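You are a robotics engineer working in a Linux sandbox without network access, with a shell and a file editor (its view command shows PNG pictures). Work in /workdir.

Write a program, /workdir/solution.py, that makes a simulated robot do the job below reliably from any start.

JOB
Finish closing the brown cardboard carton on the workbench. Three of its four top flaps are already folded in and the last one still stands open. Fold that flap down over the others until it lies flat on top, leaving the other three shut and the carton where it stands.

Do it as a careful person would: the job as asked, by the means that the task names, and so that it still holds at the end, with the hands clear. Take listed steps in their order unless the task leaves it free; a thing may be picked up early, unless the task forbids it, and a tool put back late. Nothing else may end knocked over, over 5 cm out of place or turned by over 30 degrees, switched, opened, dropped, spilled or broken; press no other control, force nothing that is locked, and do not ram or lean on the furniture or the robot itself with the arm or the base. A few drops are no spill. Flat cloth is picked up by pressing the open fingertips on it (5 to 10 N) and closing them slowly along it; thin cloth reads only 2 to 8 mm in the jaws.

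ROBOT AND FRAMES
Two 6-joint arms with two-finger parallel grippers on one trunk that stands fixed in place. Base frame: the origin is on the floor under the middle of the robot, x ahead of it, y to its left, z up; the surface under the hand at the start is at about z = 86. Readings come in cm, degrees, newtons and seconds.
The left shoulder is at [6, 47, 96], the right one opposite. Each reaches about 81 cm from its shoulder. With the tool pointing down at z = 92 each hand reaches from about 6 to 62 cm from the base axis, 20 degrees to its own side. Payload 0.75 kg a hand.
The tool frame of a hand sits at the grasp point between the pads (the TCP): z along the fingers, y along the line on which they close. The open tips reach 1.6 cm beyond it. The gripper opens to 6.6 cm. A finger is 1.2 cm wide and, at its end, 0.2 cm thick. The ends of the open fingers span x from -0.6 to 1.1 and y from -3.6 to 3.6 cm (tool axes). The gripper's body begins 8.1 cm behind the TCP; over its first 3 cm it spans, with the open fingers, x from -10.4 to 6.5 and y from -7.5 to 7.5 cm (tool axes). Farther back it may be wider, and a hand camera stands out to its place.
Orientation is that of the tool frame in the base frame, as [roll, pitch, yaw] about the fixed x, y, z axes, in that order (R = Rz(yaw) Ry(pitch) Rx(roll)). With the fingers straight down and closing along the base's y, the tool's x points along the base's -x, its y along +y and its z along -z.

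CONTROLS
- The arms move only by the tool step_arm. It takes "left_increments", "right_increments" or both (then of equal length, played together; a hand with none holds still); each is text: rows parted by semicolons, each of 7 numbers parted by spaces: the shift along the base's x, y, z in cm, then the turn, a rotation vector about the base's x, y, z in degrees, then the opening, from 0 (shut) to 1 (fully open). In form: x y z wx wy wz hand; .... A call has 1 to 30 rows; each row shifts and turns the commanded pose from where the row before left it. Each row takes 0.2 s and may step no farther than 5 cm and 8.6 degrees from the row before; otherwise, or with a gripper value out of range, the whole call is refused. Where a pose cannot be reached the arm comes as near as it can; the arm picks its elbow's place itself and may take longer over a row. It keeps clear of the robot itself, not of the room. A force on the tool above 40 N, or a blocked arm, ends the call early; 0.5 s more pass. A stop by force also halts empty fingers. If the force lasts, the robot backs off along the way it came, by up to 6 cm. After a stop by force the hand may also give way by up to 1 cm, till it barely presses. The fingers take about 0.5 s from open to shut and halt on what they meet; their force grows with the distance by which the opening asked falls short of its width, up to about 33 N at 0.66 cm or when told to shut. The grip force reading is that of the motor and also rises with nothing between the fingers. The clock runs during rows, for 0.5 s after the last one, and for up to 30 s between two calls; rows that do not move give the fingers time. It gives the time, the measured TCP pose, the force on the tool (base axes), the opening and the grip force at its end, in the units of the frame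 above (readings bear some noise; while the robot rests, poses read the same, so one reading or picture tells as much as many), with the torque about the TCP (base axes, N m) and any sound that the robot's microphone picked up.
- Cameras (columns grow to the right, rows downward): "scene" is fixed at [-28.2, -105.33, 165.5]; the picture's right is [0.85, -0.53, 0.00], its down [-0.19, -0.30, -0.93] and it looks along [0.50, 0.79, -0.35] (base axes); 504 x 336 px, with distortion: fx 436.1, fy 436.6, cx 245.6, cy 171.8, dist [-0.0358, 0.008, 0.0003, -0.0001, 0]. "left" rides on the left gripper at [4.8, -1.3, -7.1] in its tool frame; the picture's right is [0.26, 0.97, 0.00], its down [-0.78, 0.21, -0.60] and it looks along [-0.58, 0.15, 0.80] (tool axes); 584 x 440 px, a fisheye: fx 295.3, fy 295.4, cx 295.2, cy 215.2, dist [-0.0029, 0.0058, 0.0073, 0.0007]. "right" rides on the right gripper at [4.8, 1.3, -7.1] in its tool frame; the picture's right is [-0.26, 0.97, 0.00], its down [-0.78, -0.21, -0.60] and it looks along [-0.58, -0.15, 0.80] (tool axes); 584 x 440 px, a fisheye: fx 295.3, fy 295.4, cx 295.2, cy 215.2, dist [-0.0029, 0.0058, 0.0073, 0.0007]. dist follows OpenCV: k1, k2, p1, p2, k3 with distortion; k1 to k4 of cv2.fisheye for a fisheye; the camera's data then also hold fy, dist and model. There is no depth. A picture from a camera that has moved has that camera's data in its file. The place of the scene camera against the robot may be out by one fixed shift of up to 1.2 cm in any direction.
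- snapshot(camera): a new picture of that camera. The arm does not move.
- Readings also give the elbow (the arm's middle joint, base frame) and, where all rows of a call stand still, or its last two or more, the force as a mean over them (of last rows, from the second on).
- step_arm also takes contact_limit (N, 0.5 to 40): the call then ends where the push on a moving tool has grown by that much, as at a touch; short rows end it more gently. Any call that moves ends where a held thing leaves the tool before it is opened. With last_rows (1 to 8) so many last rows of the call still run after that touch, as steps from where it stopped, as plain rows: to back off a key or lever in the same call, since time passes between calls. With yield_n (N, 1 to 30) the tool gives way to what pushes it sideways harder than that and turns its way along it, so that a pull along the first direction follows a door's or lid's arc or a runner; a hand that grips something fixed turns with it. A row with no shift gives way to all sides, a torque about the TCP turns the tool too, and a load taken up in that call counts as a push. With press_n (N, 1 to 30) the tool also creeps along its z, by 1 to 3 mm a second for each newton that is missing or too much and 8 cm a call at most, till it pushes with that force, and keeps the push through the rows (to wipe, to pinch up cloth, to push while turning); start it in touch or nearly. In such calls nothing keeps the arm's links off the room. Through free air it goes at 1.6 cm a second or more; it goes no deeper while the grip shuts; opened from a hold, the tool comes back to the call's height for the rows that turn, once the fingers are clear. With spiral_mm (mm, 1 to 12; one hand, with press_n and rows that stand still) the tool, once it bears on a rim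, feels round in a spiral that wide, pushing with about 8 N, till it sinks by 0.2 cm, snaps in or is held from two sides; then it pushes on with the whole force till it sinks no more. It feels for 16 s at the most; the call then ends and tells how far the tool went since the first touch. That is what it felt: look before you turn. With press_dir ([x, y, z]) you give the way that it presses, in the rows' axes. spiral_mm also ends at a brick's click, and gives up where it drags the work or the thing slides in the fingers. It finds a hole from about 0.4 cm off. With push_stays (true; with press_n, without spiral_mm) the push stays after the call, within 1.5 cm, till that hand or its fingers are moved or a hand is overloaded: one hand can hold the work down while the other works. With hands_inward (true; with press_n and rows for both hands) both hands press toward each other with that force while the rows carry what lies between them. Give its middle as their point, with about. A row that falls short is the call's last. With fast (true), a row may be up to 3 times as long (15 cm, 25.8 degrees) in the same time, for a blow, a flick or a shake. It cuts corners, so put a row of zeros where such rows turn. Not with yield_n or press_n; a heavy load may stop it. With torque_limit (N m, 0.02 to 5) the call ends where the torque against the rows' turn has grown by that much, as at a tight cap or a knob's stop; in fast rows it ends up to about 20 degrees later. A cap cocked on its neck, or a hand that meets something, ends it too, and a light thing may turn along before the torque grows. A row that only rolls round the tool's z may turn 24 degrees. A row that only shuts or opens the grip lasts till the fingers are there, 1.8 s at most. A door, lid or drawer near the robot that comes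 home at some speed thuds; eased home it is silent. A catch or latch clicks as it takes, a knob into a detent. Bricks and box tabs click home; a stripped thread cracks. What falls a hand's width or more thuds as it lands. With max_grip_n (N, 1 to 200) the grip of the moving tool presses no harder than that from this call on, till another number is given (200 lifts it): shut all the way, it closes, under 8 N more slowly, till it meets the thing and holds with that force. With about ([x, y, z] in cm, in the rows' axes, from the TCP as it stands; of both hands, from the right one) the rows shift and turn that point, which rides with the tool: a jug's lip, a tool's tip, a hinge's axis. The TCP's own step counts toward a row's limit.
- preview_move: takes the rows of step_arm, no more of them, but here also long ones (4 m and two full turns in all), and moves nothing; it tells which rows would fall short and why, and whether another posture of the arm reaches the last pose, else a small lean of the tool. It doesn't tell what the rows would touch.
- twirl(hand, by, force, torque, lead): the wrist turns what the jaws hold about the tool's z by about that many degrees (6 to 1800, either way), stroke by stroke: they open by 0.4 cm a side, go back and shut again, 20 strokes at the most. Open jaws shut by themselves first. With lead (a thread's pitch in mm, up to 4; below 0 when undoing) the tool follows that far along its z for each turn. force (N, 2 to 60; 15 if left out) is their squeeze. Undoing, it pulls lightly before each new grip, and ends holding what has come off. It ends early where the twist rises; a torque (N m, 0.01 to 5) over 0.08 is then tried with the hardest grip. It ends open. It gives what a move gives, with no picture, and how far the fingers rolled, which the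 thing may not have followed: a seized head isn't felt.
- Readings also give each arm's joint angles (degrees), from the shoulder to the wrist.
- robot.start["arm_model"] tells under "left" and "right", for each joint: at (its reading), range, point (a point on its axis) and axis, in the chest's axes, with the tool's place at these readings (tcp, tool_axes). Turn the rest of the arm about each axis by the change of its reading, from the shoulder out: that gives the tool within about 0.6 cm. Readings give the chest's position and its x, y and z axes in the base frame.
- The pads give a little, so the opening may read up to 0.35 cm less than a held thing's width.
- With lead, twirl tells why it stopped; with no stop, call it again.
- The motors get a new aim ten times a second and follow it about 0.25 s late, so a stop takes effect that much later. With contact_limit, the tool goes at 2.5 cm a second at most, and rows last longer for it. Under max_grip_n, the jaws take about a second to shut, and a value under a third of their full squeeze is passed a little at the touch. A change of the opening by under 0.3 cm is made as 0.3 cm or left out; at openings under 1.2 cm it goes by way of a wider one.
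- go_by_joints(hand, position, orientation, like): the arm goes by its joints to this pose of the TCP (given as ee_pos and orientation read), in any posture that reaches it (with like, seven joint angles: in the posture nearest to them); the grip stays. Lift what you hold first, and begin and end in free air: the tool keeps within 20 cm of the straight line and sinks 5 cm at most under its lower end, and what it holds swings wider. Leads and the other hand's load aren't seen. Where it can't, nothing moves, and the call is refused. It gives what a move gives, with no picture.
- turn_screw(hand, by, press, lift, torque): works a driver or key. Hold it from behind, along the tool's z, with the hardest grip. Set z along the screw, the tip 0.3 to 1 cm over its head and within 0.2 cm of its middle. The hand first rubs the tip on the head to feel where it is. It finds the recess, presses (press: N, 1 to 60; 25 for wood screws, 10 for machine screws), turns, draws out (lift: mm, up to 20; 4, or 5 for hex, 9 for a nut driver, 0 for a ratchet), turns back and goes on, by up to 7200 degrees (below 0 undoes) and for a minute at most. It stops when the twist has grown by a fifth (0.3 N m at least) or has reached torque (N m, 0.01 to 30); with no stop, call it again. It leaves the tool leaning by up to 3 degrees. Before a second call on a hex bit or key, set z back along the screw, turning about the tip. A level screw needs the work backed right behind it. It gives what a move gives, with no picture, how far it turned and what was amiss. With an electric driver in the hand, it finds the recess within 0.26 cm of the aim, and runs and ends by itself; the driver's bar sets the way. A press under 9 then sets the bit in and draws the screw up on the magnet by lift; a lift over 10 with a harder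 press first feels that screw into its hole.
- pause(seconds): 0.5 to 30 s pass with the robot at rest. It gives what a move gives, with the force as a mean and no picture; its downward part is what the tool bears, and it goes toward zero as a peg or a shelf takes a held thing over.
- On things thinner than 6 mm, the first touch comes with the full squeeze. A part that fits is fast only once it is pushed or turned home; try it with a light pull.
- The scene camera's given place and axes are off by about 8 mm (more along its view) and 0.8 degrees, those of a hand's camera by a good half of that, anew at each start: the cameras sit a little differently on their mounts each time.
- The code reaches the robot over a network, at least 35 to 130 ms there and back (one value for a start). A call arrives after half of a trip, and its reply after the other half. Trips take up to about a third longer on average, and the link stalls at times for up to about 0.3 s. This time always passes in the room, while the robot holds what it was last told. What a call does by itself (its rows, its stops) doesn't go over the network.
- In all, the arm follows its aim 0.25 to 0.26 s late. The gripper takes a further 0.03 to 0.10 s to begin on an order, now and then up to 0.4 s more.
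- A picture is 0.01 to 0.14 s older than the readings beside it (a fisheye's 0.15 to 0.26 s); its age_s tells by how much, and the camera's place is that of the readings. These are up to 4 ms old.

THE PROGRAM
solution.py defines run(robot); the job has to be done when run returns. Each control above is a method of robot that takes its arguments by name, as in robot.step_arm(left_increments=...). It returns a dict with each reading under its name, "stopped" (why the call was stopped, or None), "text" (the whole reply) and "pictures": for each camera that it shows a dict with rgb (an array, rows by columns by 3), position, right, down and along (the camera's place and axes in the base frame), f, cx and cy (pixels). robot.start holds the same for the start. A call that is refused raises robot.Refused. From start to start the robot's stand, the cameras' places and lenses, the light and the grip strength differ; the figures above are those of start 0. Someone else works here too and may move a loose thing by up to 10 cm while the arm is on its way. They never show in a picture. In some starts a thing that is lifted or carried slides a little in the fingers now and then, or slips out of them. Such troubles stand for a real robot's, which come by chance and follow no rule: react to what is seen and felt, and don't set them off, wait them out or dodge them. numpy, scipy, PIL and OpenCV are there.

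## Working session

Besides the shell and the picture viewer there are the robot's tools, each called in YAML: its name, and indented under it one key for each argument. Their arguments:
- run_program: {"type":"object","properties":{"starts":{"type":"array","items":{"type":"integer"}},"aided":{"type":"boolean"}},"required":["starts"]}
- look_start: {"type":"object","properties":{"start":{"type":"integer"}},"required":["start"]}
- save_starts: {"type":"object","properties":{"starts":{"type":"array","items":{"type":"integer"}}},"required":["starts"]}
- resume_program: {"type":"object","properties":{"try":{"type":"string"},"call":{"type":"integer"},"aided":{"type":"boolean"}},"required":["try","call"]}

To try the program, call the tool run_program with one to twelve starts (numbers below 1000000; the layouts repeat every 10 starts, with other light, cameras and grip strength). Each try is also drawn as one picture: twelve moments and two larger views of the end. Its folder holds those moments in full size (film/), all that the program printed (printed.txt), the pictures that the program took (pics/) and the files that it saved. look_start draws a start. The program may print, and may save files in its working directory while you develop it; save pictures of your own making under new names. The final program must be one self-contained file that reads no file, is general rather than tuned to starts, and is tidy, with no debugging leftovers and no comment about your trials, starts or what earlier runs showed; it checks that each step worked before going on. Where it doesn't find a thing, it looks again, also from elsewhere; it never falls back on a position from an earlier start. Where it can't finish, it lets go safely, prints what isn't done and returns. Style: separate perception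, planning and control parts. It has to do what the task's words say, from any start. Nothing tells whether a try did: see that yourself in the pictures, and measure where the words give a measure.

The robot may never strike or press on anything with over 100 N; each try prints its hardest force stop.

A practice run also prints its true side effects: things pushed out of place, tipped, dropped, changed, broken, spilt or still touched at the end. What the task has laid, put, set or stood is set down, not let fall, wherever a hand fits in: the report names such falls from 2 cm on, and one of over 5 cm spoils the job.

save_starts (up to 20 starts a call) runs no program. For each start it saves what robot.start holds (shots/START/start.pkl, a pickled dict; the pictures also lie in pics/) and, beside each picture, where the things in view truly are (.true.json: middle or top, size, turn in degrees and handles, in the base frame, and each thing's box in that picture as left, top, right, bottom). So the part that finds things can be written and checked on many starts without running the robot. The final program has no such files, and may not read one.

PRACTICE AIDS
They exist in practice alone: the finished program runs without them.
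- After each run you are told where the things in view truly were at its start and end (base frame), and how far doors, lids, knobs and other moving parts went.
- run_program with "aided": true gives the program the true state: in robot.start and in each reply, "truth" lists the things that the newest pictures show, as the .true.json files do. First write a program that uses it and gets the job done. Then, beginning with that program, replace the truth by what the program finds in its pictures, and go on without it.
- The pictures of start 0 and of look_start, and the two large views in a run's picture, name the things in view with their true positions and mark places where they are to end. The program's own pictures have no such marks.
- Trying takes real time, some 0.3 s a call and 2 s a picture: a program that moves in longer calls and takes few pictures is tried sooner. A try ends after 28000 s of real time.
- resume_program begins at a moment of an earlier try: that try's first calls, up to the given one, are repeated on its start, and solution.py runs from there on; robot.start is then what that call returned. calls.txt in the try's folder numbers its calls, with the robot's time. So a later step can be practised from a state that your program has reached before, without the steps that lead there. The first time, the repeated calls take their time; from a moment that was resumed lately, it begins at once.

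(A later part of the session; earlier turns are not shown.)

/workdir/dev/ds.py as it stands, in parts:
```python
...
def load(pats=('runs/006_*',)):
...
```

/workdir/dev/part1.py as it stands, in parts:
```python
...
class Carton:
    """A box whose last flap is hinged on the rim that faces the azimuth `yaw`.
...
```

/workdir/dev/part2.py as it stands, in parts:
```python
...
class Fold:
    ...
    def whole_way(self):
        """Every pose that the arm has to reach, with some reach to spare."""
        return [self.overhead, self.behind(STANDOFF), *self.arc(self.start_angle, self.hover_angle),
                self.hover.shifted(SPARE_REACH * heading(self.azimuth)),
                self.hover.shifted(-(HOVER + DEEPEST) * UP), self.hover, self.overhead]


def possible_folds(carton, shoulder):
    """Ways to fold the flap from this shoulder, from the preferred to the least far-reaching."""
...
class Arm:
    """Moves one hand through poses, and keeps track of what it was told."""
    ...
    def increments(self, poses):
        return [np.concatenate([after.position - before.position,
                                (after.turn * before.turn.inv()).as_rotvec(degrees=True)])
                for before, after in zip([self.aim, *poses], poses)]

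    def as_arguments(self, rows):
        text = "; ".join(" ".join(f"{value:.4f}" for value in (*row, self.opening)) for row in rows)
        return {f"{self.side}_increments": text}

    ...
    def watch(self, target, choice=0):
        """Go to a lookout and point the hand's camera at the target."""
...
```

run_program:
  starts: [50,51,52,55]
  aided: true

```text
start 50: the program ran to its end; ended at 64 s after 42 calls; force stops 0; side effects: none; picture: runs/011_start50/film.png
truly, at the start (base frame, cm): front carton flap middle [39.0, 1.6, 111.6], turned to 100.0 degrees (shut 0.0, open 255.0); back carton flap middle [39.0, -22.6, 104.2], turned to -0.0 degrees (shut 0.0, open 255.0); purple idler wheel bearing middle [30.0, 38.0, 88.6], slid to 0.0 (shut 0.0, open 0.7); pliers middle [28.3, 52.7, 86.8], turned -70.0 degrees; idler wheel middle [30.0, 38.0, 87.1], turned -180.0 degrees; printed spacer middle [30.0, -57.0, 86.9], turned -180.0 degrees; yellow idler wheel bearing middle [30.0, 30.0, 88.6], slid to 0.0 (shut 0.0, open 0.7); grey idler wheel bearing middle [38.0, 30.0, 88.6], slid to 0.0 (shut 0.0, open 0.7); idler wheel middle [30.0, 30.0, 87.1], turned -180.0 degrees; printed spacer middle [30.0, -65.0, 86.9], turned -180.0 degrees; right carton flap middle [29.4, -15.0, 104.2], turned to -0.0 degrees (shut 0.0, open 255.0); idler wheel middle [38.0, 30.0, 87.1], turned -180.0 degrees; mini printer load button middle [54.2, 45.7, 90.5], slid to -0.0 (shut 0.0, open 0.3); printed spacer middle [38.0, -65.0, 86.9], turned 180.0 degrees; mini printer home button middle [54.2, 49.1, 90.5], slid to -0.0 (shut 0.0, open 0.3); mini printer print button middle [54.2, 42.3, 90.5], slid to -0.0 (shut 0.0, open 0.3)
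truly, at the end (base frame, cm): front carton flap middle [39.0, -7.4, 104.2], turned to -0.0 degrees (shut 0.0, open 255.0); back carton flap middle [39.0, -22.6, 104.2], turned to -0.0 degrees (shut 0.0, open 255.0); right carton flap middle [29.4, -15.0, 104.2], turned to -0.0 degrees (shut 0.0, open 255.0); left carton flap middle [48.6, -15.0, 104.2], turned to -0.0 degrees (shut 0.0, open 255.0); purple idler wheel bearing middle [30.0, 38.0, 88.6], slid to 0.0 (shut 0.0, open 0.7); yellow idler wheel bearing middle [30.0, 30.0, 88.6], slid to 0.0 (shut 0.0, open 0.7); idler wheel middle [30.0, 38.0, 87.1], turned -180.0 degrees; grey idler wheel bearing middle [38.0, 30.0, 88.6], slid to 0.0 (shut 0.0, open 0.7); idler wheel middle [30.0, 30.0, 87.1], turned -180.0 degrees
truly, parts that move: front carton flap turns from 0 (shut) to 255 (open) degrees: 100 at the start, -0 to 100 on the way, -0 at the end; back carton flap turns from 0 (shut) to 255 (open) degrees: -0 at the start, -0 to -0 on the way, -0 at the end; purple idler wheel bearing slides from 0 (shut) to 7 (open) mm: 0 at the start, 0 to 0 on the way, 0 at the end; yellow idler wheel bearing slides from 0 (shut) to 7 (open) mm: 0 at the start, 0 to 0 on the way, 0 at the end; grey idler wheel bearing slides from 0 (shut) to 7 (open) mm: 0 at the start, 0 to 0 on the way, 0 at the end; right carton flap turns from 0 (shut) to 255 (open) degrees: -0 at the start, -0 to -0 on the way, -0 at the end; mini printer load button slides from 0 (shut) to 3 (open) mm: -0 at the start, -0 to -0 on the way, -0 at the end; mini printer home button slides from 0 (shut) to 3 (open) mm: -0 at the start, -0 to -0 on the way, -0 at the end
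  see(array([ 38.9, -15.5,  90.7, 106.1]), array([0.73]))
  see(array([ 39.9, -14.9,  89.3, 100.1]), array([0.66, 0.63, 0.72]))
  see(array([ 39.7, -14.7,  89.7, 101.2]), array([0.54, 0.64, 0.73]))
  see(array([ 39.6, -14.4,  90.1,  68.5]), array([0.64, 0.7 ]))
  heard thud 49.8
  see(array([ 39.6, -15.1,  90.1,   1.3]), array([0.69, 0.65, 0.69]))
Done: the last flap lies flat on the carton and the hands are clear.

start 51: the program ran to its end; ended at 60 s after 40 calls; force stops 0; side effects: none; picture: runs/011_start51/film.png
truly, at the start (base frame, cm): front carton flap middle [44.0, 1.6, 111.6], turned to 100.0 degrees (shut 0.0, open 255.0); purple idler wheel bearing middle [35.0, 38.0, 88.6], slid to 0.0 (shut 0.0, open 0.7); pliers middle [33.3, 52.7, 86.8], turned -70.0 degrees; back carton flap middle [44.0, -22.6, 104.2], turned to -0.0 degrees (shut 0.0, open 255.0); idler wheel middle [35.0, 38.0, 87.1], turned -180.0 degrees; printed spacer middle [35.0, -57.0, 86.9], turned -180.0 degrees; yellow idler wheel bearing middle [35.0, 30.0, 88.6], slid to 0.0 (shut 0.0, open 0.7); idler wheel middle [35.0, 30.0, 87.1], turned -180.0 degrees; right carton flap middle [34.4, -15.0, 104.2], turned to -0.0 degrees (shut 0.0, open 255.0); printed spacer middle [35.0, -65.0, 86.9], turned -180.0 degrees; grey idler wheel bearing middle [43.0, 30.0, 88.6], slid to 0.0 (shut 0.0, open 0.7); wire brush middle [34.0, 73.0, 88.0], turned -80.0 degrees; idler wheel middle [43.0, 30.0, 87.1], turned -180.0 degrees; printed spacer middle [43.0, -65.0, 86.9], turned 180.0 degrees; sample spool middle [47.5, 67.0, 88.1], turned -70.0 degrees; mini printer load button middle [59.2, 45.7, 90.5], slid to -0.0 (shut 0.0, open 0.3)
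truly, at the end (base frame, cm): front carton flap middle [44.0, -7.4, 104.2], turned to -0.0 degrees (shut 0.0, open 255.0); back carton flap middle [44.0, -22.6, 104.2], turned to -0.0 degrees (shut 0.0, open 255.0); right carton flap middle [34.4, -15.0, 104.2], turned to -0.0 degrees (shut 0.0, open 255.0); purple idler wheel bearing middle [35.0, 38.0, 88.6], slid to 0.0 (shut 0.0, open 0.7); yellow idler wheel bearing middle [35.0, 30.0, 88.6], slid to 0.0 (shut 0.0, open 0.7); idler wheel middle [35.0, 38.0, 87.1], turned -180.0 degrees; idler wheel middle [35.0, 30.0, 87.1], turned -180.0 degrees; left carton flap middle [53.6, -15.0, 104.2], turned to -0.0 degrees (shut 0.0, open 255.0); pliers middle [33.3, 52.7, 86.8], turned -70.0 degrees
truly, parts that move: front carton flap turns from 0 (shut) to 255 (open) degrees: 100 at the start, -0 to 100 on the way, -0 at the end; purple idler wheel bearing slides from 0 (shut) to 7 (open) mm: 0 at the start, 0 to 0 on the way, 0 at the end; back carton flap turns from 0 (shut) to 255 (open) degrees: -0 at the start, -0 to -0 on the way, -0 at the end; yellow idler wheel bearing slides from 0 (shut) to 7 (open) mm: 0 at the start, 0 to 0 on the way, 0 at the end; right carton flap turns from 0 (shut) to 255 (open) degrees: -0 at the start, -0 to -0 on the way, -0 at the end; grey idler wheel bearing slides from 0 (shut) to 7 (open) mm: 0 at the start, 0 to 0 on the way, 0 at the end; mini printer load button slides from 0 (shut) to 3 (open) mm: -0 at the start, -0 to -0 on the way, -0 at the end; black damper foot rubber cap slides from 0 (shut) to 7 (open) mm: -0 at the start, -0 to -0 on the way, -0 at the end
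  see(array([ 44.7, -14.1,  92.2,  97.1]), array([0.46]))
  see(array([ 43.6, -14.8,  91.2, 102.5]), array([0.54, 0.65, 0.49]))
  see(array([ 43.6, -14.8,  90.9, 103.2]), array([0.5 , 0.64, 0.48]))
  see(array([ 43.6, -15.2,  90.9,  55.2]), array([0.58, 0.46]))
  see(array([ 43.5, -15.2,  90.8,   0.4]), array([0.58, 0.64, 0.43]))
Done: the last flap lies flat on the carton and the hands are clear.

start 52: the program ran to its end; ended at 51 s after 51 calls; force stops 0; side effects: none; picture: runs/011_start52/film.png
truly, at the start (base frame, cm): front carton flap middle [39.0, -3.4, 111.6], turned to 100.0 degrees (shut 0.0, open 255.0); back carton flap middle [39.0, -27.6, 104.2], turned to -0.0 degrees (shut 0.0, open 255.0); pliers middle [28.3, 47.7, 86.8], turned -70.0 degrees; right carton flap middle [29.4, -20.0, 104.2], turned to -0.0 degrees (shut 0.0, open 255.0); purple idler wheel bearing middle [30.0, 33.0, 88.6], slid to 0.0 (shut 0.0, open 0.7); idler wheel middle [30.0, 33.0, 87.1], turned -180.0 degrees; printed spacer middle [30.0, -62.0, 86.9], turned -180.0 degrees; wire brush middle [29.0, 68.0, 88.0], turned -80.0 degrees; sample spool middle [42.5, 62.0, 88.1], turned -70.0 degrees; left carton flap middle [48.6, -20.0, 104.2], turned to -0.0 degrees (shut 0.0, open 255.0); yellow idler wheel bearing middle [30.0, 25.0, 88.6], slid to 0.0 (shut 0.0, open 0.7); mini printer home button middle [54.2, 44.1, 90.5], slid to -0.0 (shut 0.0, open 0.3); black damper foot rubber cap middle [52.0, -43.0, 88.6], slid to -0.0 (shut 0.0, open 0.7); mini printer load button middle [54.2, 40.7, 90.5], slid to -0.0 (shut 0.0, open 0.3); grey idler wheel bearing middle [38.0, 25.0, 88.6], slid to 0.0 (shut 0.0, open 0.7); idler wheel middle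 [30.0, 25.0, 87.1], turned -180.0 degrees
truly, at the end (base frame, cm): front carton flap middle [39.0, -3.4, 111.6], turned to 100.0 degrees (shut 0.0, open 255.0); right carton flap middle [29.4, -20.0, 104.2], turned to -0.0 degrees (shut 0.0, open 255.0); back carton flap middle [39.0, -27.6, 104.2], turned to -0.0 degrees (shut 0.0, open 255.0); left carton flap middle [48.6, -20.0, 104.2], turned to -0.0 degrees (shut 0.0, open 255.0); open carton middle [39.0, -20.0, 95.0], turned -180.0 degrees; purple idler wheel bearing middle [30.0, 33.0, 88.6], slid to 0.0 (shut 0.0, open 0.7); yellow idler wheel bearing middle [30.0, 25.0, 88.6], slid to 0.0 (shut 0.0, open 0.7); idler wheel middle [30.0, 33.0, 87.1], turned -180.0 degrees; idler wheel middle [30.0, 25.0, 87.1], turned -180.0 degrees; grey idler wheel bearing middle [38.0, 25.0, 88.6], slid to 0.0 (shut 0.0, open 0.7); idler wheel middle [38.0, 25.0, 87.1], turned -180.0 degrees; pliers middle [28.3, 47.7, 86.8], turned -70.0 degrees; print support clump middle [46.5, -13.0, 91.9], turned 180.0 degrees; mini printer power switch middle [54.8, 29.8, 91.3], turned to 50.0 degrees (shut 0.0, open 50.0)
truly, parts that move: front carton flap turns from 0 (shut) to 255 (open) degrees: 100 at the start, 100 to 100 on the way, 100 at the end; back carton flap turns from 0 (shut) to 255 (open) degrees: -0 at the start, -0 to -0 on the way, -0 at the end; right carton flap turns from 0 (shut) to 255 (open) degrees: -0 at the start, -0 to -0 on the way, -0 at the end; purple idler wheel bearing slides from 0 (shut) to 7 (open) mm: 0 at the start, 0 to 0 on the way, 0 at the end; left carton flap turns from 0 (shut) to 255 (open) degrees: -0 at the start, -0 to -0 on the way, -0 at the end; yellow idler wheel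 bearing slides from 0 (shut) to 7 (open) mm: 0 at the start, 0 to 0 on the way, 0 at the end; mini printer home button slides from 0 (shut) to 3 (open) mm: -0 at the start, -0 to -0 on the way, -0 at the end; black damper foot rubber cap slides from 0 (shut) to 7 (open) mm: -0 at the start, -0 to -0 on the way, -0 at the end
  see(array([ 40.4, -20.5,  90.6, 101.3]), array([0.56]))
  see(array([ 39.5, -20.6,  90.6,  99.9]), array([0.6 , 0.62, 0.55]))
Backing off: the flap is out of reach
  see(array([ 39.4, -20.5,  91. ,  99.8]), array([0.57, 0.68, 0.64]))
Backing off: the flap is out of reach
  see(array([ 39.6, -20.1,  90.4, 101.2]), array([0.58, 0.63, 0.67]))
Backing off: the flap is out of reach
  see(array([ 39.4, -20.6,  90.8,  99.7]), array([0.57, 0.65, 0.54]))
Backing off: the flap is out of reach
  see(array([ 39.4, -20.5,  91.1,  99.8]), array([0.6 , 0.67, 0.63]))
Backing off: the flap is out of reach
  see(array([ 39.5, -20.2,  90.5, 100.9]), array([0.58, 0.62, 0.67]))
Backing off: the flap is out of reach
Not done: the last flap was not seen lying flat on the carton.

start 55: the program ran to its end; ended at 92 s after 71 calls; force stops 0; side effects: none; picture: runs/011_start55/film.png
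truly, at the start (base frame, cm): front carton flap middle [39.0, -3.4, 111.6], turned to 100.0 degrees (shut 0.0, open 255.0); back carton flap middle [39.0, -27.6, 104.2], turned to -0.0 degrees (shut 0.0, open 255.0); right carton flap middle [29.4, -20.0, 104.2], turned to -0.0 degrees (shut 0.0, open 255.0); pliers middle [28.3, 47.7, 86.8], turned -70.0 degrees; purple idler wheel bearing middle [30.0, 33.0, 88.6], slid to 0.0 (shut 0.0, open 0.7); idler wheel middle [30.0, 33.0, 87.1], turned -180.0 degrees; printed spacer middle [30.0, -62.0, 86.9], turned -180.0 degrees; wire brush middle [29.0, 68.0, 88.0], turned -80.0 degrees; sample spool middle [42.5, 62.0, 88.1], turned -70.0 degrees; left carton flap middle [48.6, -20.0, 104.2], turned to -0.0 degrees (shut 0.0, open 255.0); yellow idler wheel bearing middle [30.0, 25.0, 88.6], slid to 0.0 (shut 0.0, open 0.7); mini printer home button middle [54.2, 44.1, 90.5], slid to -0.0 (shut 0.0, open 0.3); black damper foot rubber cap middle [52.0, -43.0, 88.6], slid to -0.0 (shut 0.0, open 0.7); mini printer load button middle [54.2, 40.7, 90.5], slid to -0.0 (shut 0.0, open 0.3); grey idler wheel bearing middle [38.0, 25.0, 88.6], slid to 0.0 (shut 0.0, open 0.7); idler wheel middle [30.0, 25.0, 87.1], turned -180.0 degrees
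truly, at the end (base frame, cm): front carton flap middle [39.0, -12.4, 104.2], turned to -0.0 degrees (shut 0.0, open 255.0); right carton flap middle [29.4, -20.0, 104.2], turned to -0.0 degrees (shut 0.0, open 255.0); back carton flap middle [39.0, -27.6, 104.2], turned to -0.0 degrees (shut 0.0, open 255.0); left carton flap middle [48.6, -20.0, 104.2], turned to -0.0 degrees (shut 0.0, open 255.0); purple idler wheel bearing middle [30.0, 33.0, 88.6], slid to 0.0 (shut 0.0, open 0.7); yellow idler wheel bearing middle [30.0, 25.0, 88.6], slid to 0.0 (shut 0.0, open 0.7); open carton middle [39.0, -20.0, 95.0], turned -180.0 degrees; idler wheel middle [30.0, 33.0, 87.1], turned -180.0 degrees; idler wheel middle [30.0, 25.0, 87.1], turned -180.0 degrees; grey idler wheel bearing middle [38.0, 25.0, 88.6], slid to 0.0 (shut 0.0, open 0.7); idler wheel middle [38.0, 25.0, 87.1], turned -180.0 degrees; pliers middle [28.3, 47.7, 86.8], turned -70.0 degrees; bench drill power switch middle [68.8, -23.5, 119.6], turned to -0.0 degrees (shut 0.0, open 50.0); mini printer power switch middle [54.8, 29.8, 91.3], turned to 50.0 degrees (shut 0.0, open 50.0); mini printer stop button middle [54.2, 33.9, 90.5], slid to -0.0 (shut 0.0, open 0.3)
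truly, parts that move: front carton flap turns from 0 (shut) to 255 (open) degrees: 100 at the start, -0 to 100 on the way, -0 at the end; back carton flap turns from 0 (shut) to 255 (open) degrees: -0 at the start, -0 to -0 on the way, -0 at the end; right carton flap turns from 0 (shut) to 255 (open) degrees: -0 at the start, -0 to -0 on the way, -0 at the end; purple idler wheel bearing slides from 0 (shut) to 7 (open) mm: 0 at the start, 0 to 0 on the way, 0 at the end; left carton flap turns from 0 (shut) to 255 (open) degrees: -0 at the start, -0 to -0 on the way, -0 at the end; yellow idler wheel bearing slides from 0 (shut) to 7 (open) mm: 0 at the start, 0 to 0 on the way, 0 at the end; mini printer home button slides from 0 (shut) to 3 (open) mm: -0 at the start, -0 to -0 on the way, -0 at the end; black damper foot rubber cap slides from 0 (shut) to 7 (open) mm: -0 at the start, -0 to -0 on the way, -0 at the end
  see(array([ 39.1, -18.9,  89.1,  99.3]), array([0.76]))
  see(array([ 39.9, -20.1,  89.4,  94.7]), array([0.63, 0.59, 0.75]))
Backing off: the flap is out of reach
  see(array([ 39.7, -20.3,  89.1,  97.9]), array([0.68, 0.59, 0.76]))
Backing off: the flap is out of reach
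  see(array([ 39.9, -20.1,  89.6, 101.5]), array([0.61, 0.63, 0.76]))
Backing off: the flap is out of reach
  see(array([ 39.8, -20. ,  89.2,  98.5]), array([0.6 , 0.62, 0.77]))
Backing off: the flap is out of reach
  see(array([ 39.8, -20.6,  89.6,  95.5]), array([0.66, 0.6 , 0.73]))
  see(array([ 39.7, -19.8,  89.6, 102.4]), array([0.52, 0.63, 0.75]))
  see(array([ 39.7, -20. ,  89.6,  52.8]), array([0.62, 0.67]))
Backing off: the left arm stopped: out of reach
  see(array([ 39.7, -20.3,  90.1,   0.3]), array([0.66, 0.57, 0.7 ]))
Done: the last flap lies flat on the carton and the hands are clear.
```

```bash
cd /workdir && (cat dev/part1.py dev/part2.py; cat <<'E'

import pickle
def run(robot):
    arm = Arm(robot, 'left')
    arm.watch(np.array([39, -12, 104.]))
    Arm(robot, 'right').watch(np.array([39, -12, 104.]))
    out = []
    for x, y, yaw in ((39, -20, 90), (39, -30, 90), (32, -27, 90), (46, -27, 90), (54, -15, 90), (51, -22, 90), (29, -20, 90), (39, -30, 100), (39, -30, 80)):
        carton = Carton(x, y, yaw, 100.0)
        for off in (0.0, 0.1, 0.2, 0.28, 0.36):
            for outf, tilt in ((0.6, 36), (0.6, 44), (0.55, 52), (0.42, 50), (0.42, 62), (0.42, 70)):
                global CONTACTS
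                CONTACTS = ((off, outf, tilt),)
                fold = next(possible_folds(carton, arm.shoulder))
                r = robot.preview_move(**arm.as_arguments(arm.increments(fold.whole_way())))
                out.append(((x, y, yaw), (off, outf, tilt), r['text'], len(fold.whole_way())))
    pickle.dump(out, open('reach.pkl', 'wb'))
E
) > solution.py; python -c "import solution"
```

```text
(no output)
```

run_program:
  starts: [52]
  aided: true

```text
start 52: the program ran to its end; ended at 24 s after 276 calls; force stops 0; side effects: none; picture: runs/012_start52/film.png
truly, at the start (base frame, cm): front carton flap middle [39.0, -3.4, 111.6], turned to 100.0 degrees (shut 0.0, open 255.0); back carton flap middle [39.0, -27.6, 104.2], turned to -0.0 degrees (shut 0.0, open 255.0); pliers middle [28.3, 47.7, 86.8], turned -70.0 degrees; right carton flap middle [29.4, -20.0, 104.2], turned to -0.0 degrees (shut 0.0, open 255.0); purple idler wheel bearing middle [30.0, 33.0, 88.6], slid to 0.0 (shut 0.0, open 0.7); idler wheel middle [30.0, 33.0, 87.1], turned -180.0 degrees; printed spacer middle [30.0, -62.0, 86.9], turned -180.0 degrees; wire brush middle [29.0, 68.0, 88.0], turned -80.0 degrees; sample spool middle [42.5, 62.0, 88.1], turned -70.0 degrees; left carton flap middle [48.6, -20.0, 104.2], turned to -0.0 degrees (shut 0.0, open 255.0); yellow idler wheel bearing middle [30.0, 25.0, 88.6], slid to 0.0 (shut 0.0, open 0.7); mini printer home button middle [54.2, 44.1, 90.5], slid to -0.0 (shut 0.0, open 0.3); black damper foot rubber cap middle [52.0, -43.0, 88.6], slid to -0.0 (shut 0.0, open 0.7); mini printer load button middle [54.2, 40.7, 90.5], slid to -0.0 (shut 0.0, open 0.3); grey idler wheel bearing middle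 [38.0, 25.0, 88.6], slid to 0.0 (shut 0.0, open 0.7); idler wheel middle [30.0, 25.0, 87.1], turned -180.0 degrees
truly, at the end (base frame, cm): front carton flap middle [39.0, -3.4, 111.6], turned to 100.0 degrees (shut 0.0, open 255.0); back carton flap middle [39.0, -27.6, 104.2], turned to -0.0 degrees (shut 0.0, open 255.0); right carton flap middle [29.4, -20.0, 104.2], turned to -0.0 degrees (shut 0.0, open 255.0); left carton flap middle [48.6, -20.0, 104.2], turned to -0.0 degrees (shut 0.0, open 255.0); purple idler wheel bearing middle [30.0, 33.0, 88.6], slid to 0.0 (shut 0.0, open 0.7); idler wheel middle [30.0, 33.0, 87.1], turned -180.0 degrees; pliers middle [28.3, 47.7, 86.8], turned -70.0 degrees; open carton middle [39.0, -20.0, 95.0], turned -180.0 degrees; yellow idler wheel bearing middle [30.0, 25.0, 88.6], slid to 0.0 (shut 0.0, open 0.7)
truly, parts that move: front carton flap turns from 0 (shut) to 255 (open) degrees: 100 at the start, 100 to 100 on the way, 100 at the end; back carton flap turns from 0 (shut) to 255 (open) degrees: -0 at the start, -0 to -0 on the way, -0 at the end; right carton flap turns from 0 (shut) to 255 (open) degrees: -0 at the start, -0 to -0 on the way, -0 at the end; purple idler wheel bearing slides from 0 (shut) to 7 (open) mm: 0 at the start, 0 to 0 on the way, 0 at the end; left carton flap turns from 0 (shut) to 255 (open) degrees: -0 at the start, -0 to -0 on the way, -0 at the end; yellow idler wheel bearing slides from 0 (shut) to 7 (open) mm: 0 at the start, 0 to 0 on the way, 0 at the end; mini printer home button slides from 0 (shut) to 3 (open) mm: -0 at the start, -0 to -0 on the way, -0 at the end; black damper foot rubber cap slides from 0 (shut) to 7 (open) mm: -0 at the start, -0 to -0 on the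 way, -0 at the end
```

```bash
cd /workdir && python - <<'E'
import pickle,re,itertools
out=pickle.load(open('runs/012_start52/reach.pkl','rb'))
seen=set()
for p,o,t,n in out:
    if p==(39,-20,90) and o==(0.36,0.42,70) or p==(39,-30,90) and o in((0.36,0.42,62),(0.1,0.6,44)): print(p,o,n,t[:700],'\n')
for p,g in itertools.groupby(out,key=lambda e:e[0]):
    print(p)
    for off,gg in itertools.groupby(g,key=lambda e:e[1][0]):
        print('  ',off,' '.join(('ok ' if 'fall short' not in t else '-- ') for _,o,t,n in gg))
E
```

```text
(39, -20, 90) (0.36, 0.42, 70) 14 every row is in reach 

(39, -30, 90) (0.1, 0.6, 44) 15 left hand would fall short: row 7, 8, 9, 10, 11, 12, 13, 14, 15 (row 7: the arm is stretched; short by 1.3 cm and 3.0 degrees; another posture of the arm reaches the last pose) 

(39, -30, 90) (0.36, 0.42, 62) 14 every row is in reach 

(39, -20, 90)
   0.0 --  --  ok  ok  ok  ok 
   0.1 --  --  ok  ok  ok  ok 
   0.2 --  ok  ok  ok  ok  ok 
   0.28 --  ok  ok  ok  ok  -- 
   0.36 --  ok  ok  ok  ok  ok 
(39, -30, 90)
   0.0 --  --  --  --  --  ok 
   0.1 --  --  --  --  --  ok 
   0.2 --  --  --  --  ok  ok 
   0.28 --  --  --  --  ok  ok 
   0.36 --  --  --  --  ok  ok 
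(32, -27, 90)
   0.0 --  --  --  --  ok  ok 
   0.1 --  --  --  ok  ok  -- 
   0.2 --  --  ok  ok  ok  -- 
   0.28 --  --  ok  ok  ok  -- 
   0.36 --  --  ok  ok  ok  -- 
(46, -27, 90)
   0.0 --  --  --  --  --  -- 
   0.1 --  --  --  --  --  ok 
   0.2 --  --  --  --  ok  ok 
   0.28 --  --  --  --  ok  ok 
   0.36 --  --  --  --  ok  ok 
(54, -15, 90)
   0.0 --  --  --  --  ok  ok 
   0.1 --  --  --  --  ok  ok 
   0.2 --  --  ok  ok  ok  ok 
   0.28 --  --  ok  ok  ok  ok 
   0.36 --  ok  ok  ok  ok  ok 
(51, -22, 90)
   0.0 --  --  --  --  --  ok 
   0.1 --  --  --  --  ok  ok 
   0.2 --  --  --  --  ok  ok 
   0.28 --  --  --  --  ok  ok 
   0.36 --  --  --  ok  ok  ok 
(29, -20, 90)
   0.0 --  ok  ok  ok  ok  -- 
   0.1 --  ok  ok  ok  ok  -- 
   0.2 ok  ok  ok  ok  ok  -- 
   0.28 ok  ok  ok  ok  ok  -- 
   0.36 ok  ok  ok  ok  ok  -- 
(39, -30, 100)
   0.0 --  --  --  --  --  ok 
   0.1 --  --  --  --  --  ok 
   0.2 --  --  --  --  ok  ok 
   0.28 --  --  --  --  ok  ok 
   0.36 --  --  --  --  ok  ok 
(39, -30, 80)
   0.0 --  --  --  --  --  -- 
   0.1 --  --  --  --  --  ok 
   0.2 --  --  --  --  ok  ok 
   0.28 --  --  --  --  ok  ok 
   0.36 --  --  --  --  ok  ok 
```

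```bash
cd /workdir && python - <<'E'
import pickle
out=pickle.load(open('runs/012_start52/reach.pkl','rb'))
for p,o,t,n in out:
    if 'fall short' in t and 'stretched' not in t: print(p,o,n,t[:300])
E
cat kin.py
```

```text
(39, -20, 90) (0.28, 0.42, 70) 14 left hand would fall short: row 13 (row 13: the arm can't take that pose from this posture; short by 3.2 cm and 0.0 degrees; another posture of the arm reaches the last pose)
(32, -27, 90) (0.1, 0.42, 70) 14 left hand would fall short: row 12 (row 12: the arm can't take that pose from this posture; short by 0.9 cm and 0.0 degrees; another posture of the arm reaches the last pose)
(32, -27, 90) (0.2, 0.42, 70) 14 left hand would fall short: row 12 (row 12: the arm can't take that pose from this posture; short by 1.6 cm and 0.0 degrees; another posture of the arm reaches the last pose)
(32, -27, 90) (0.28, 0.42, 70) 14 left hand would fall short: row 12 (row 12: the arm can't take that pose from this posture; short by 2.4 cm and 0.0 degrees; another posture of the arm reaches the last pose)
(32, -27, 90) (0.36, 0.42, 70) 14 left hand would fall short: row 12 (row 12: the arm can't take that pose from this posture; short by 2.7 cm and 0.0 degrees; another posture of the arm reaches the last pose)
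(29, -20, 90) (0.0, 0.42, 70) 14 left hand would fall short: row 12, 13 (row 12: the arm can't take that pose from this posture; short by 4.5 cm and 0.0 degrees; another posture of the arm reaches the last pose)
(29, -20, 90) (0.1, 0.42, 70) 14 left hand would fall short: row 12, 13 (row 12: the arm can't take that pose from this posture; short by 5.6 cm and 0.0 degrees; another posture of the arm reaches the last pose)
(29, -20, 90) (0.2, 0.42, 70) 14 left hand would fall short: row 12, 13 (row 12: the arm can't take that pose from this posture; short by 6.3 cm and 0.0 degrees; another posture of the arm reaches the last pose)
(29, -20, 90) (0.28, 0.42, 70) 14 left hand would fall short: row 12, 13 (row 12: the arm can't take that pose from this posture; short by 6.5 cm and 0.0 degrees; another posture of the arm reaches the last pose)
(29, -20, 90) (0.36, 0.42, 70) 14 left hand would fall short: row 12, 13 (row 12: the arm can't take that pose from this posture; short by 6.6 cm and 0.0 degrees; another posture of the arm reaches the last pose)
import pickle,numpy as np
from scipy.spatial.transform import Rotation as Rot
from scipy.optimize import least_squares
s=pickle.load(open('/workdir/shots/0/start.pkl','rb'))
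def fk(hand,q):
    m=s['arm_model'][hand]
    R=np.eye(3);t=np.zeros(3);pts=[]
    for i in range(7):
        a=np.array(m['axis'][i]);p=np.array(m['point'][i])
        pts.append(R@p+t)
        if np.linalg.norm(a)<.5: continue
        Ri=Rot.from_rotvec(a/np.linalg.norm(a)*np.radians(q[i]-m['at'][i])).as_matrix()
        t=R@(p-Ri@p)+t;R=R@Ri
    c=np.array([0,0,96.])
    return R@np.array(m['tcp'])+t+c,R@np.array(m['tool_axes']).T,np.array(pts)+c
def ik(hand,p,R,q0=None):
    m=s['arm_model'][hand]
    q0=np.array(m['at'] if q0 is None else q0,float)
    idx=[0,1,3,4,5,6];rg=np.array(m['range'])[idx]
    def f(x):
        q=np.zeros(7);q[idx]=x
        P,Q,_=fk(hand,q)
        return np.r_[P-p,30*Rot.from_matrix(Q@R.T).as_rotvec()]
    r=least_squares(f,np.clip(q0[idx],rg[:,0]+.1,rg[:,1]-.1),bounds=(rg[:,0],rg[:,1]))
    q=np.zeros(7);q[idx]=r.x
    return q,np.linalg.norm(r.fun)
def tool(az,tilt):
    R0=np.diag([-1.,1,-1])
    return Rot.from_euler('z',az,degrees=True).as_matrix()@Rot.from_euler('y',-tilt,degrees=True).as_matrix()@R0
if __name__=='__main__':
    np.set_printoptions(precision=1,suppress=True)
    for p in [(39,8,114),(39,0,114),(39,-10,105),(39,-15,105),(44,-10,105),(33,-15,105),(39,-25,105),(30,-25,105),(49,-15,105)]:
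        for az in (-60,-75,-90):
            print(p,az,end=': ')
            for tilt in (20,30,40,50,60,75):
                q,e=ik('left',np.array(p,float),tool(az,tilt))
                print(f'{tilt}:{e:.1f}({q[3]:.0f})',end=' ')
            print()
```

```bash
cd /workdir && cat dev/part1.py dev/part2.py > solution.py && python -c "import solution" && (python -m pyflakes solution.py 2>&1 | head) ; awk 'length>112' solution.py; grep -n "truth\|pickle\|open(" solution.py; wc -l solution.py; sed -n '/^def has_moved/,/^FINGERTIP/p' solution.py
```

```text
python3.13: No module named pyflakes
724 solution.py
def has_moved(before, after):
    return (np.hypot(after.x - before.x, after.y - before.y) > MOVED_DISTANCE
            or abs(wrapped(after.yaw - before.yaw)) > MOVED_TURN)


def find_carton(views, last=None):
    """The best-fitting carton, or None.

    `last` is where it was seen a moment ago. Without it the flap has to stand
    open, since nothing else tells which of the flaps is the one to fold.
    """
    if last is None:
        yaws, least_angle, candidates = SEARCH_YAWS, OPEN_ANGLE, []
    else:
        yaws, least_angle = SEARCH_YAWS[np.abs(wrapped(SEARCH_YAWS - last.yaw)) <= 60], 0.0
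        candidates = [Carton(last.x, last.y, last.yaw, last.angle)]
    for view in views:
        candidates += guesses(view, yaws, SEARCH_ANGLES[SEARCH_ANGLES >= least_angle], 5)
    fits = [refine(guess, views) for guess in candidates]
    leader = max(fits, key=lambda fit: fit.score).carton
    fits += [refine(Carton(leader.x, leader.y, leader.yaw, angle), views)
             for angle in FLAP_ANGLES[FLAP_ANGLES >= least_angle]]
    best = max(fits, key=lambda fit: fit.score)
    needed = MIN_SUPPORT if last is None or has_moved(last, best.carton) else MIN_SUPPORT_UNMOVED
    convincing = (best.support >= needed) & (best.points >= MIN_POINTS)
    return best if 2 * convincing.sum() >= len(views) and best.carton.angle >= least_angle else None


def gap_darkness(sighting, number):
    """How dark the slot or the shadow under a raised flap shows in one view (0 for none)."""
    carton, view = sighting.carton, sighting.views[number]
    across, along = np.meshgrid(np.arange(-7.0, carton.flap_length - 3, 0.2), np.arange(-8.0, 8.1, 0.5),
                                indexing="ij")
    patch = carton.top + across[..., None] * carton.outward + along[..., None] * carton.along
    pixels = view.project(patch, sighting.offsets[number])
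    in_picture = view.contains(pixels).all(axis=0)
    if in_picture.mean() < 0.45:
        return np.inf
    light = view.sample(view.light, pixels[:, in_picture])
    shadow_line = cv2.morphologyEx(light, cv2.MORPH_BLACKHAT, np.ones((25, 1), np.uint8))[12:-12]
    dark_patch = np.median(light) - np.percentile(light, 3)
    return max(np.percentile(shadow_line.max(axis=0), 30), dark_patch - 0.4)


def is_shut(sighting, number):
    """Whether the flap lies flat; view `number` has to face the flap's free edge."""
    return sighting.carton.angle < FLAT_ANGLE and gap_darkness(sighting, number) < GAP_DARKNESS


# ------------------------------------------------------------------ planning

FINGERTIP = np.array([1.1, 0.0, 1.6])
```

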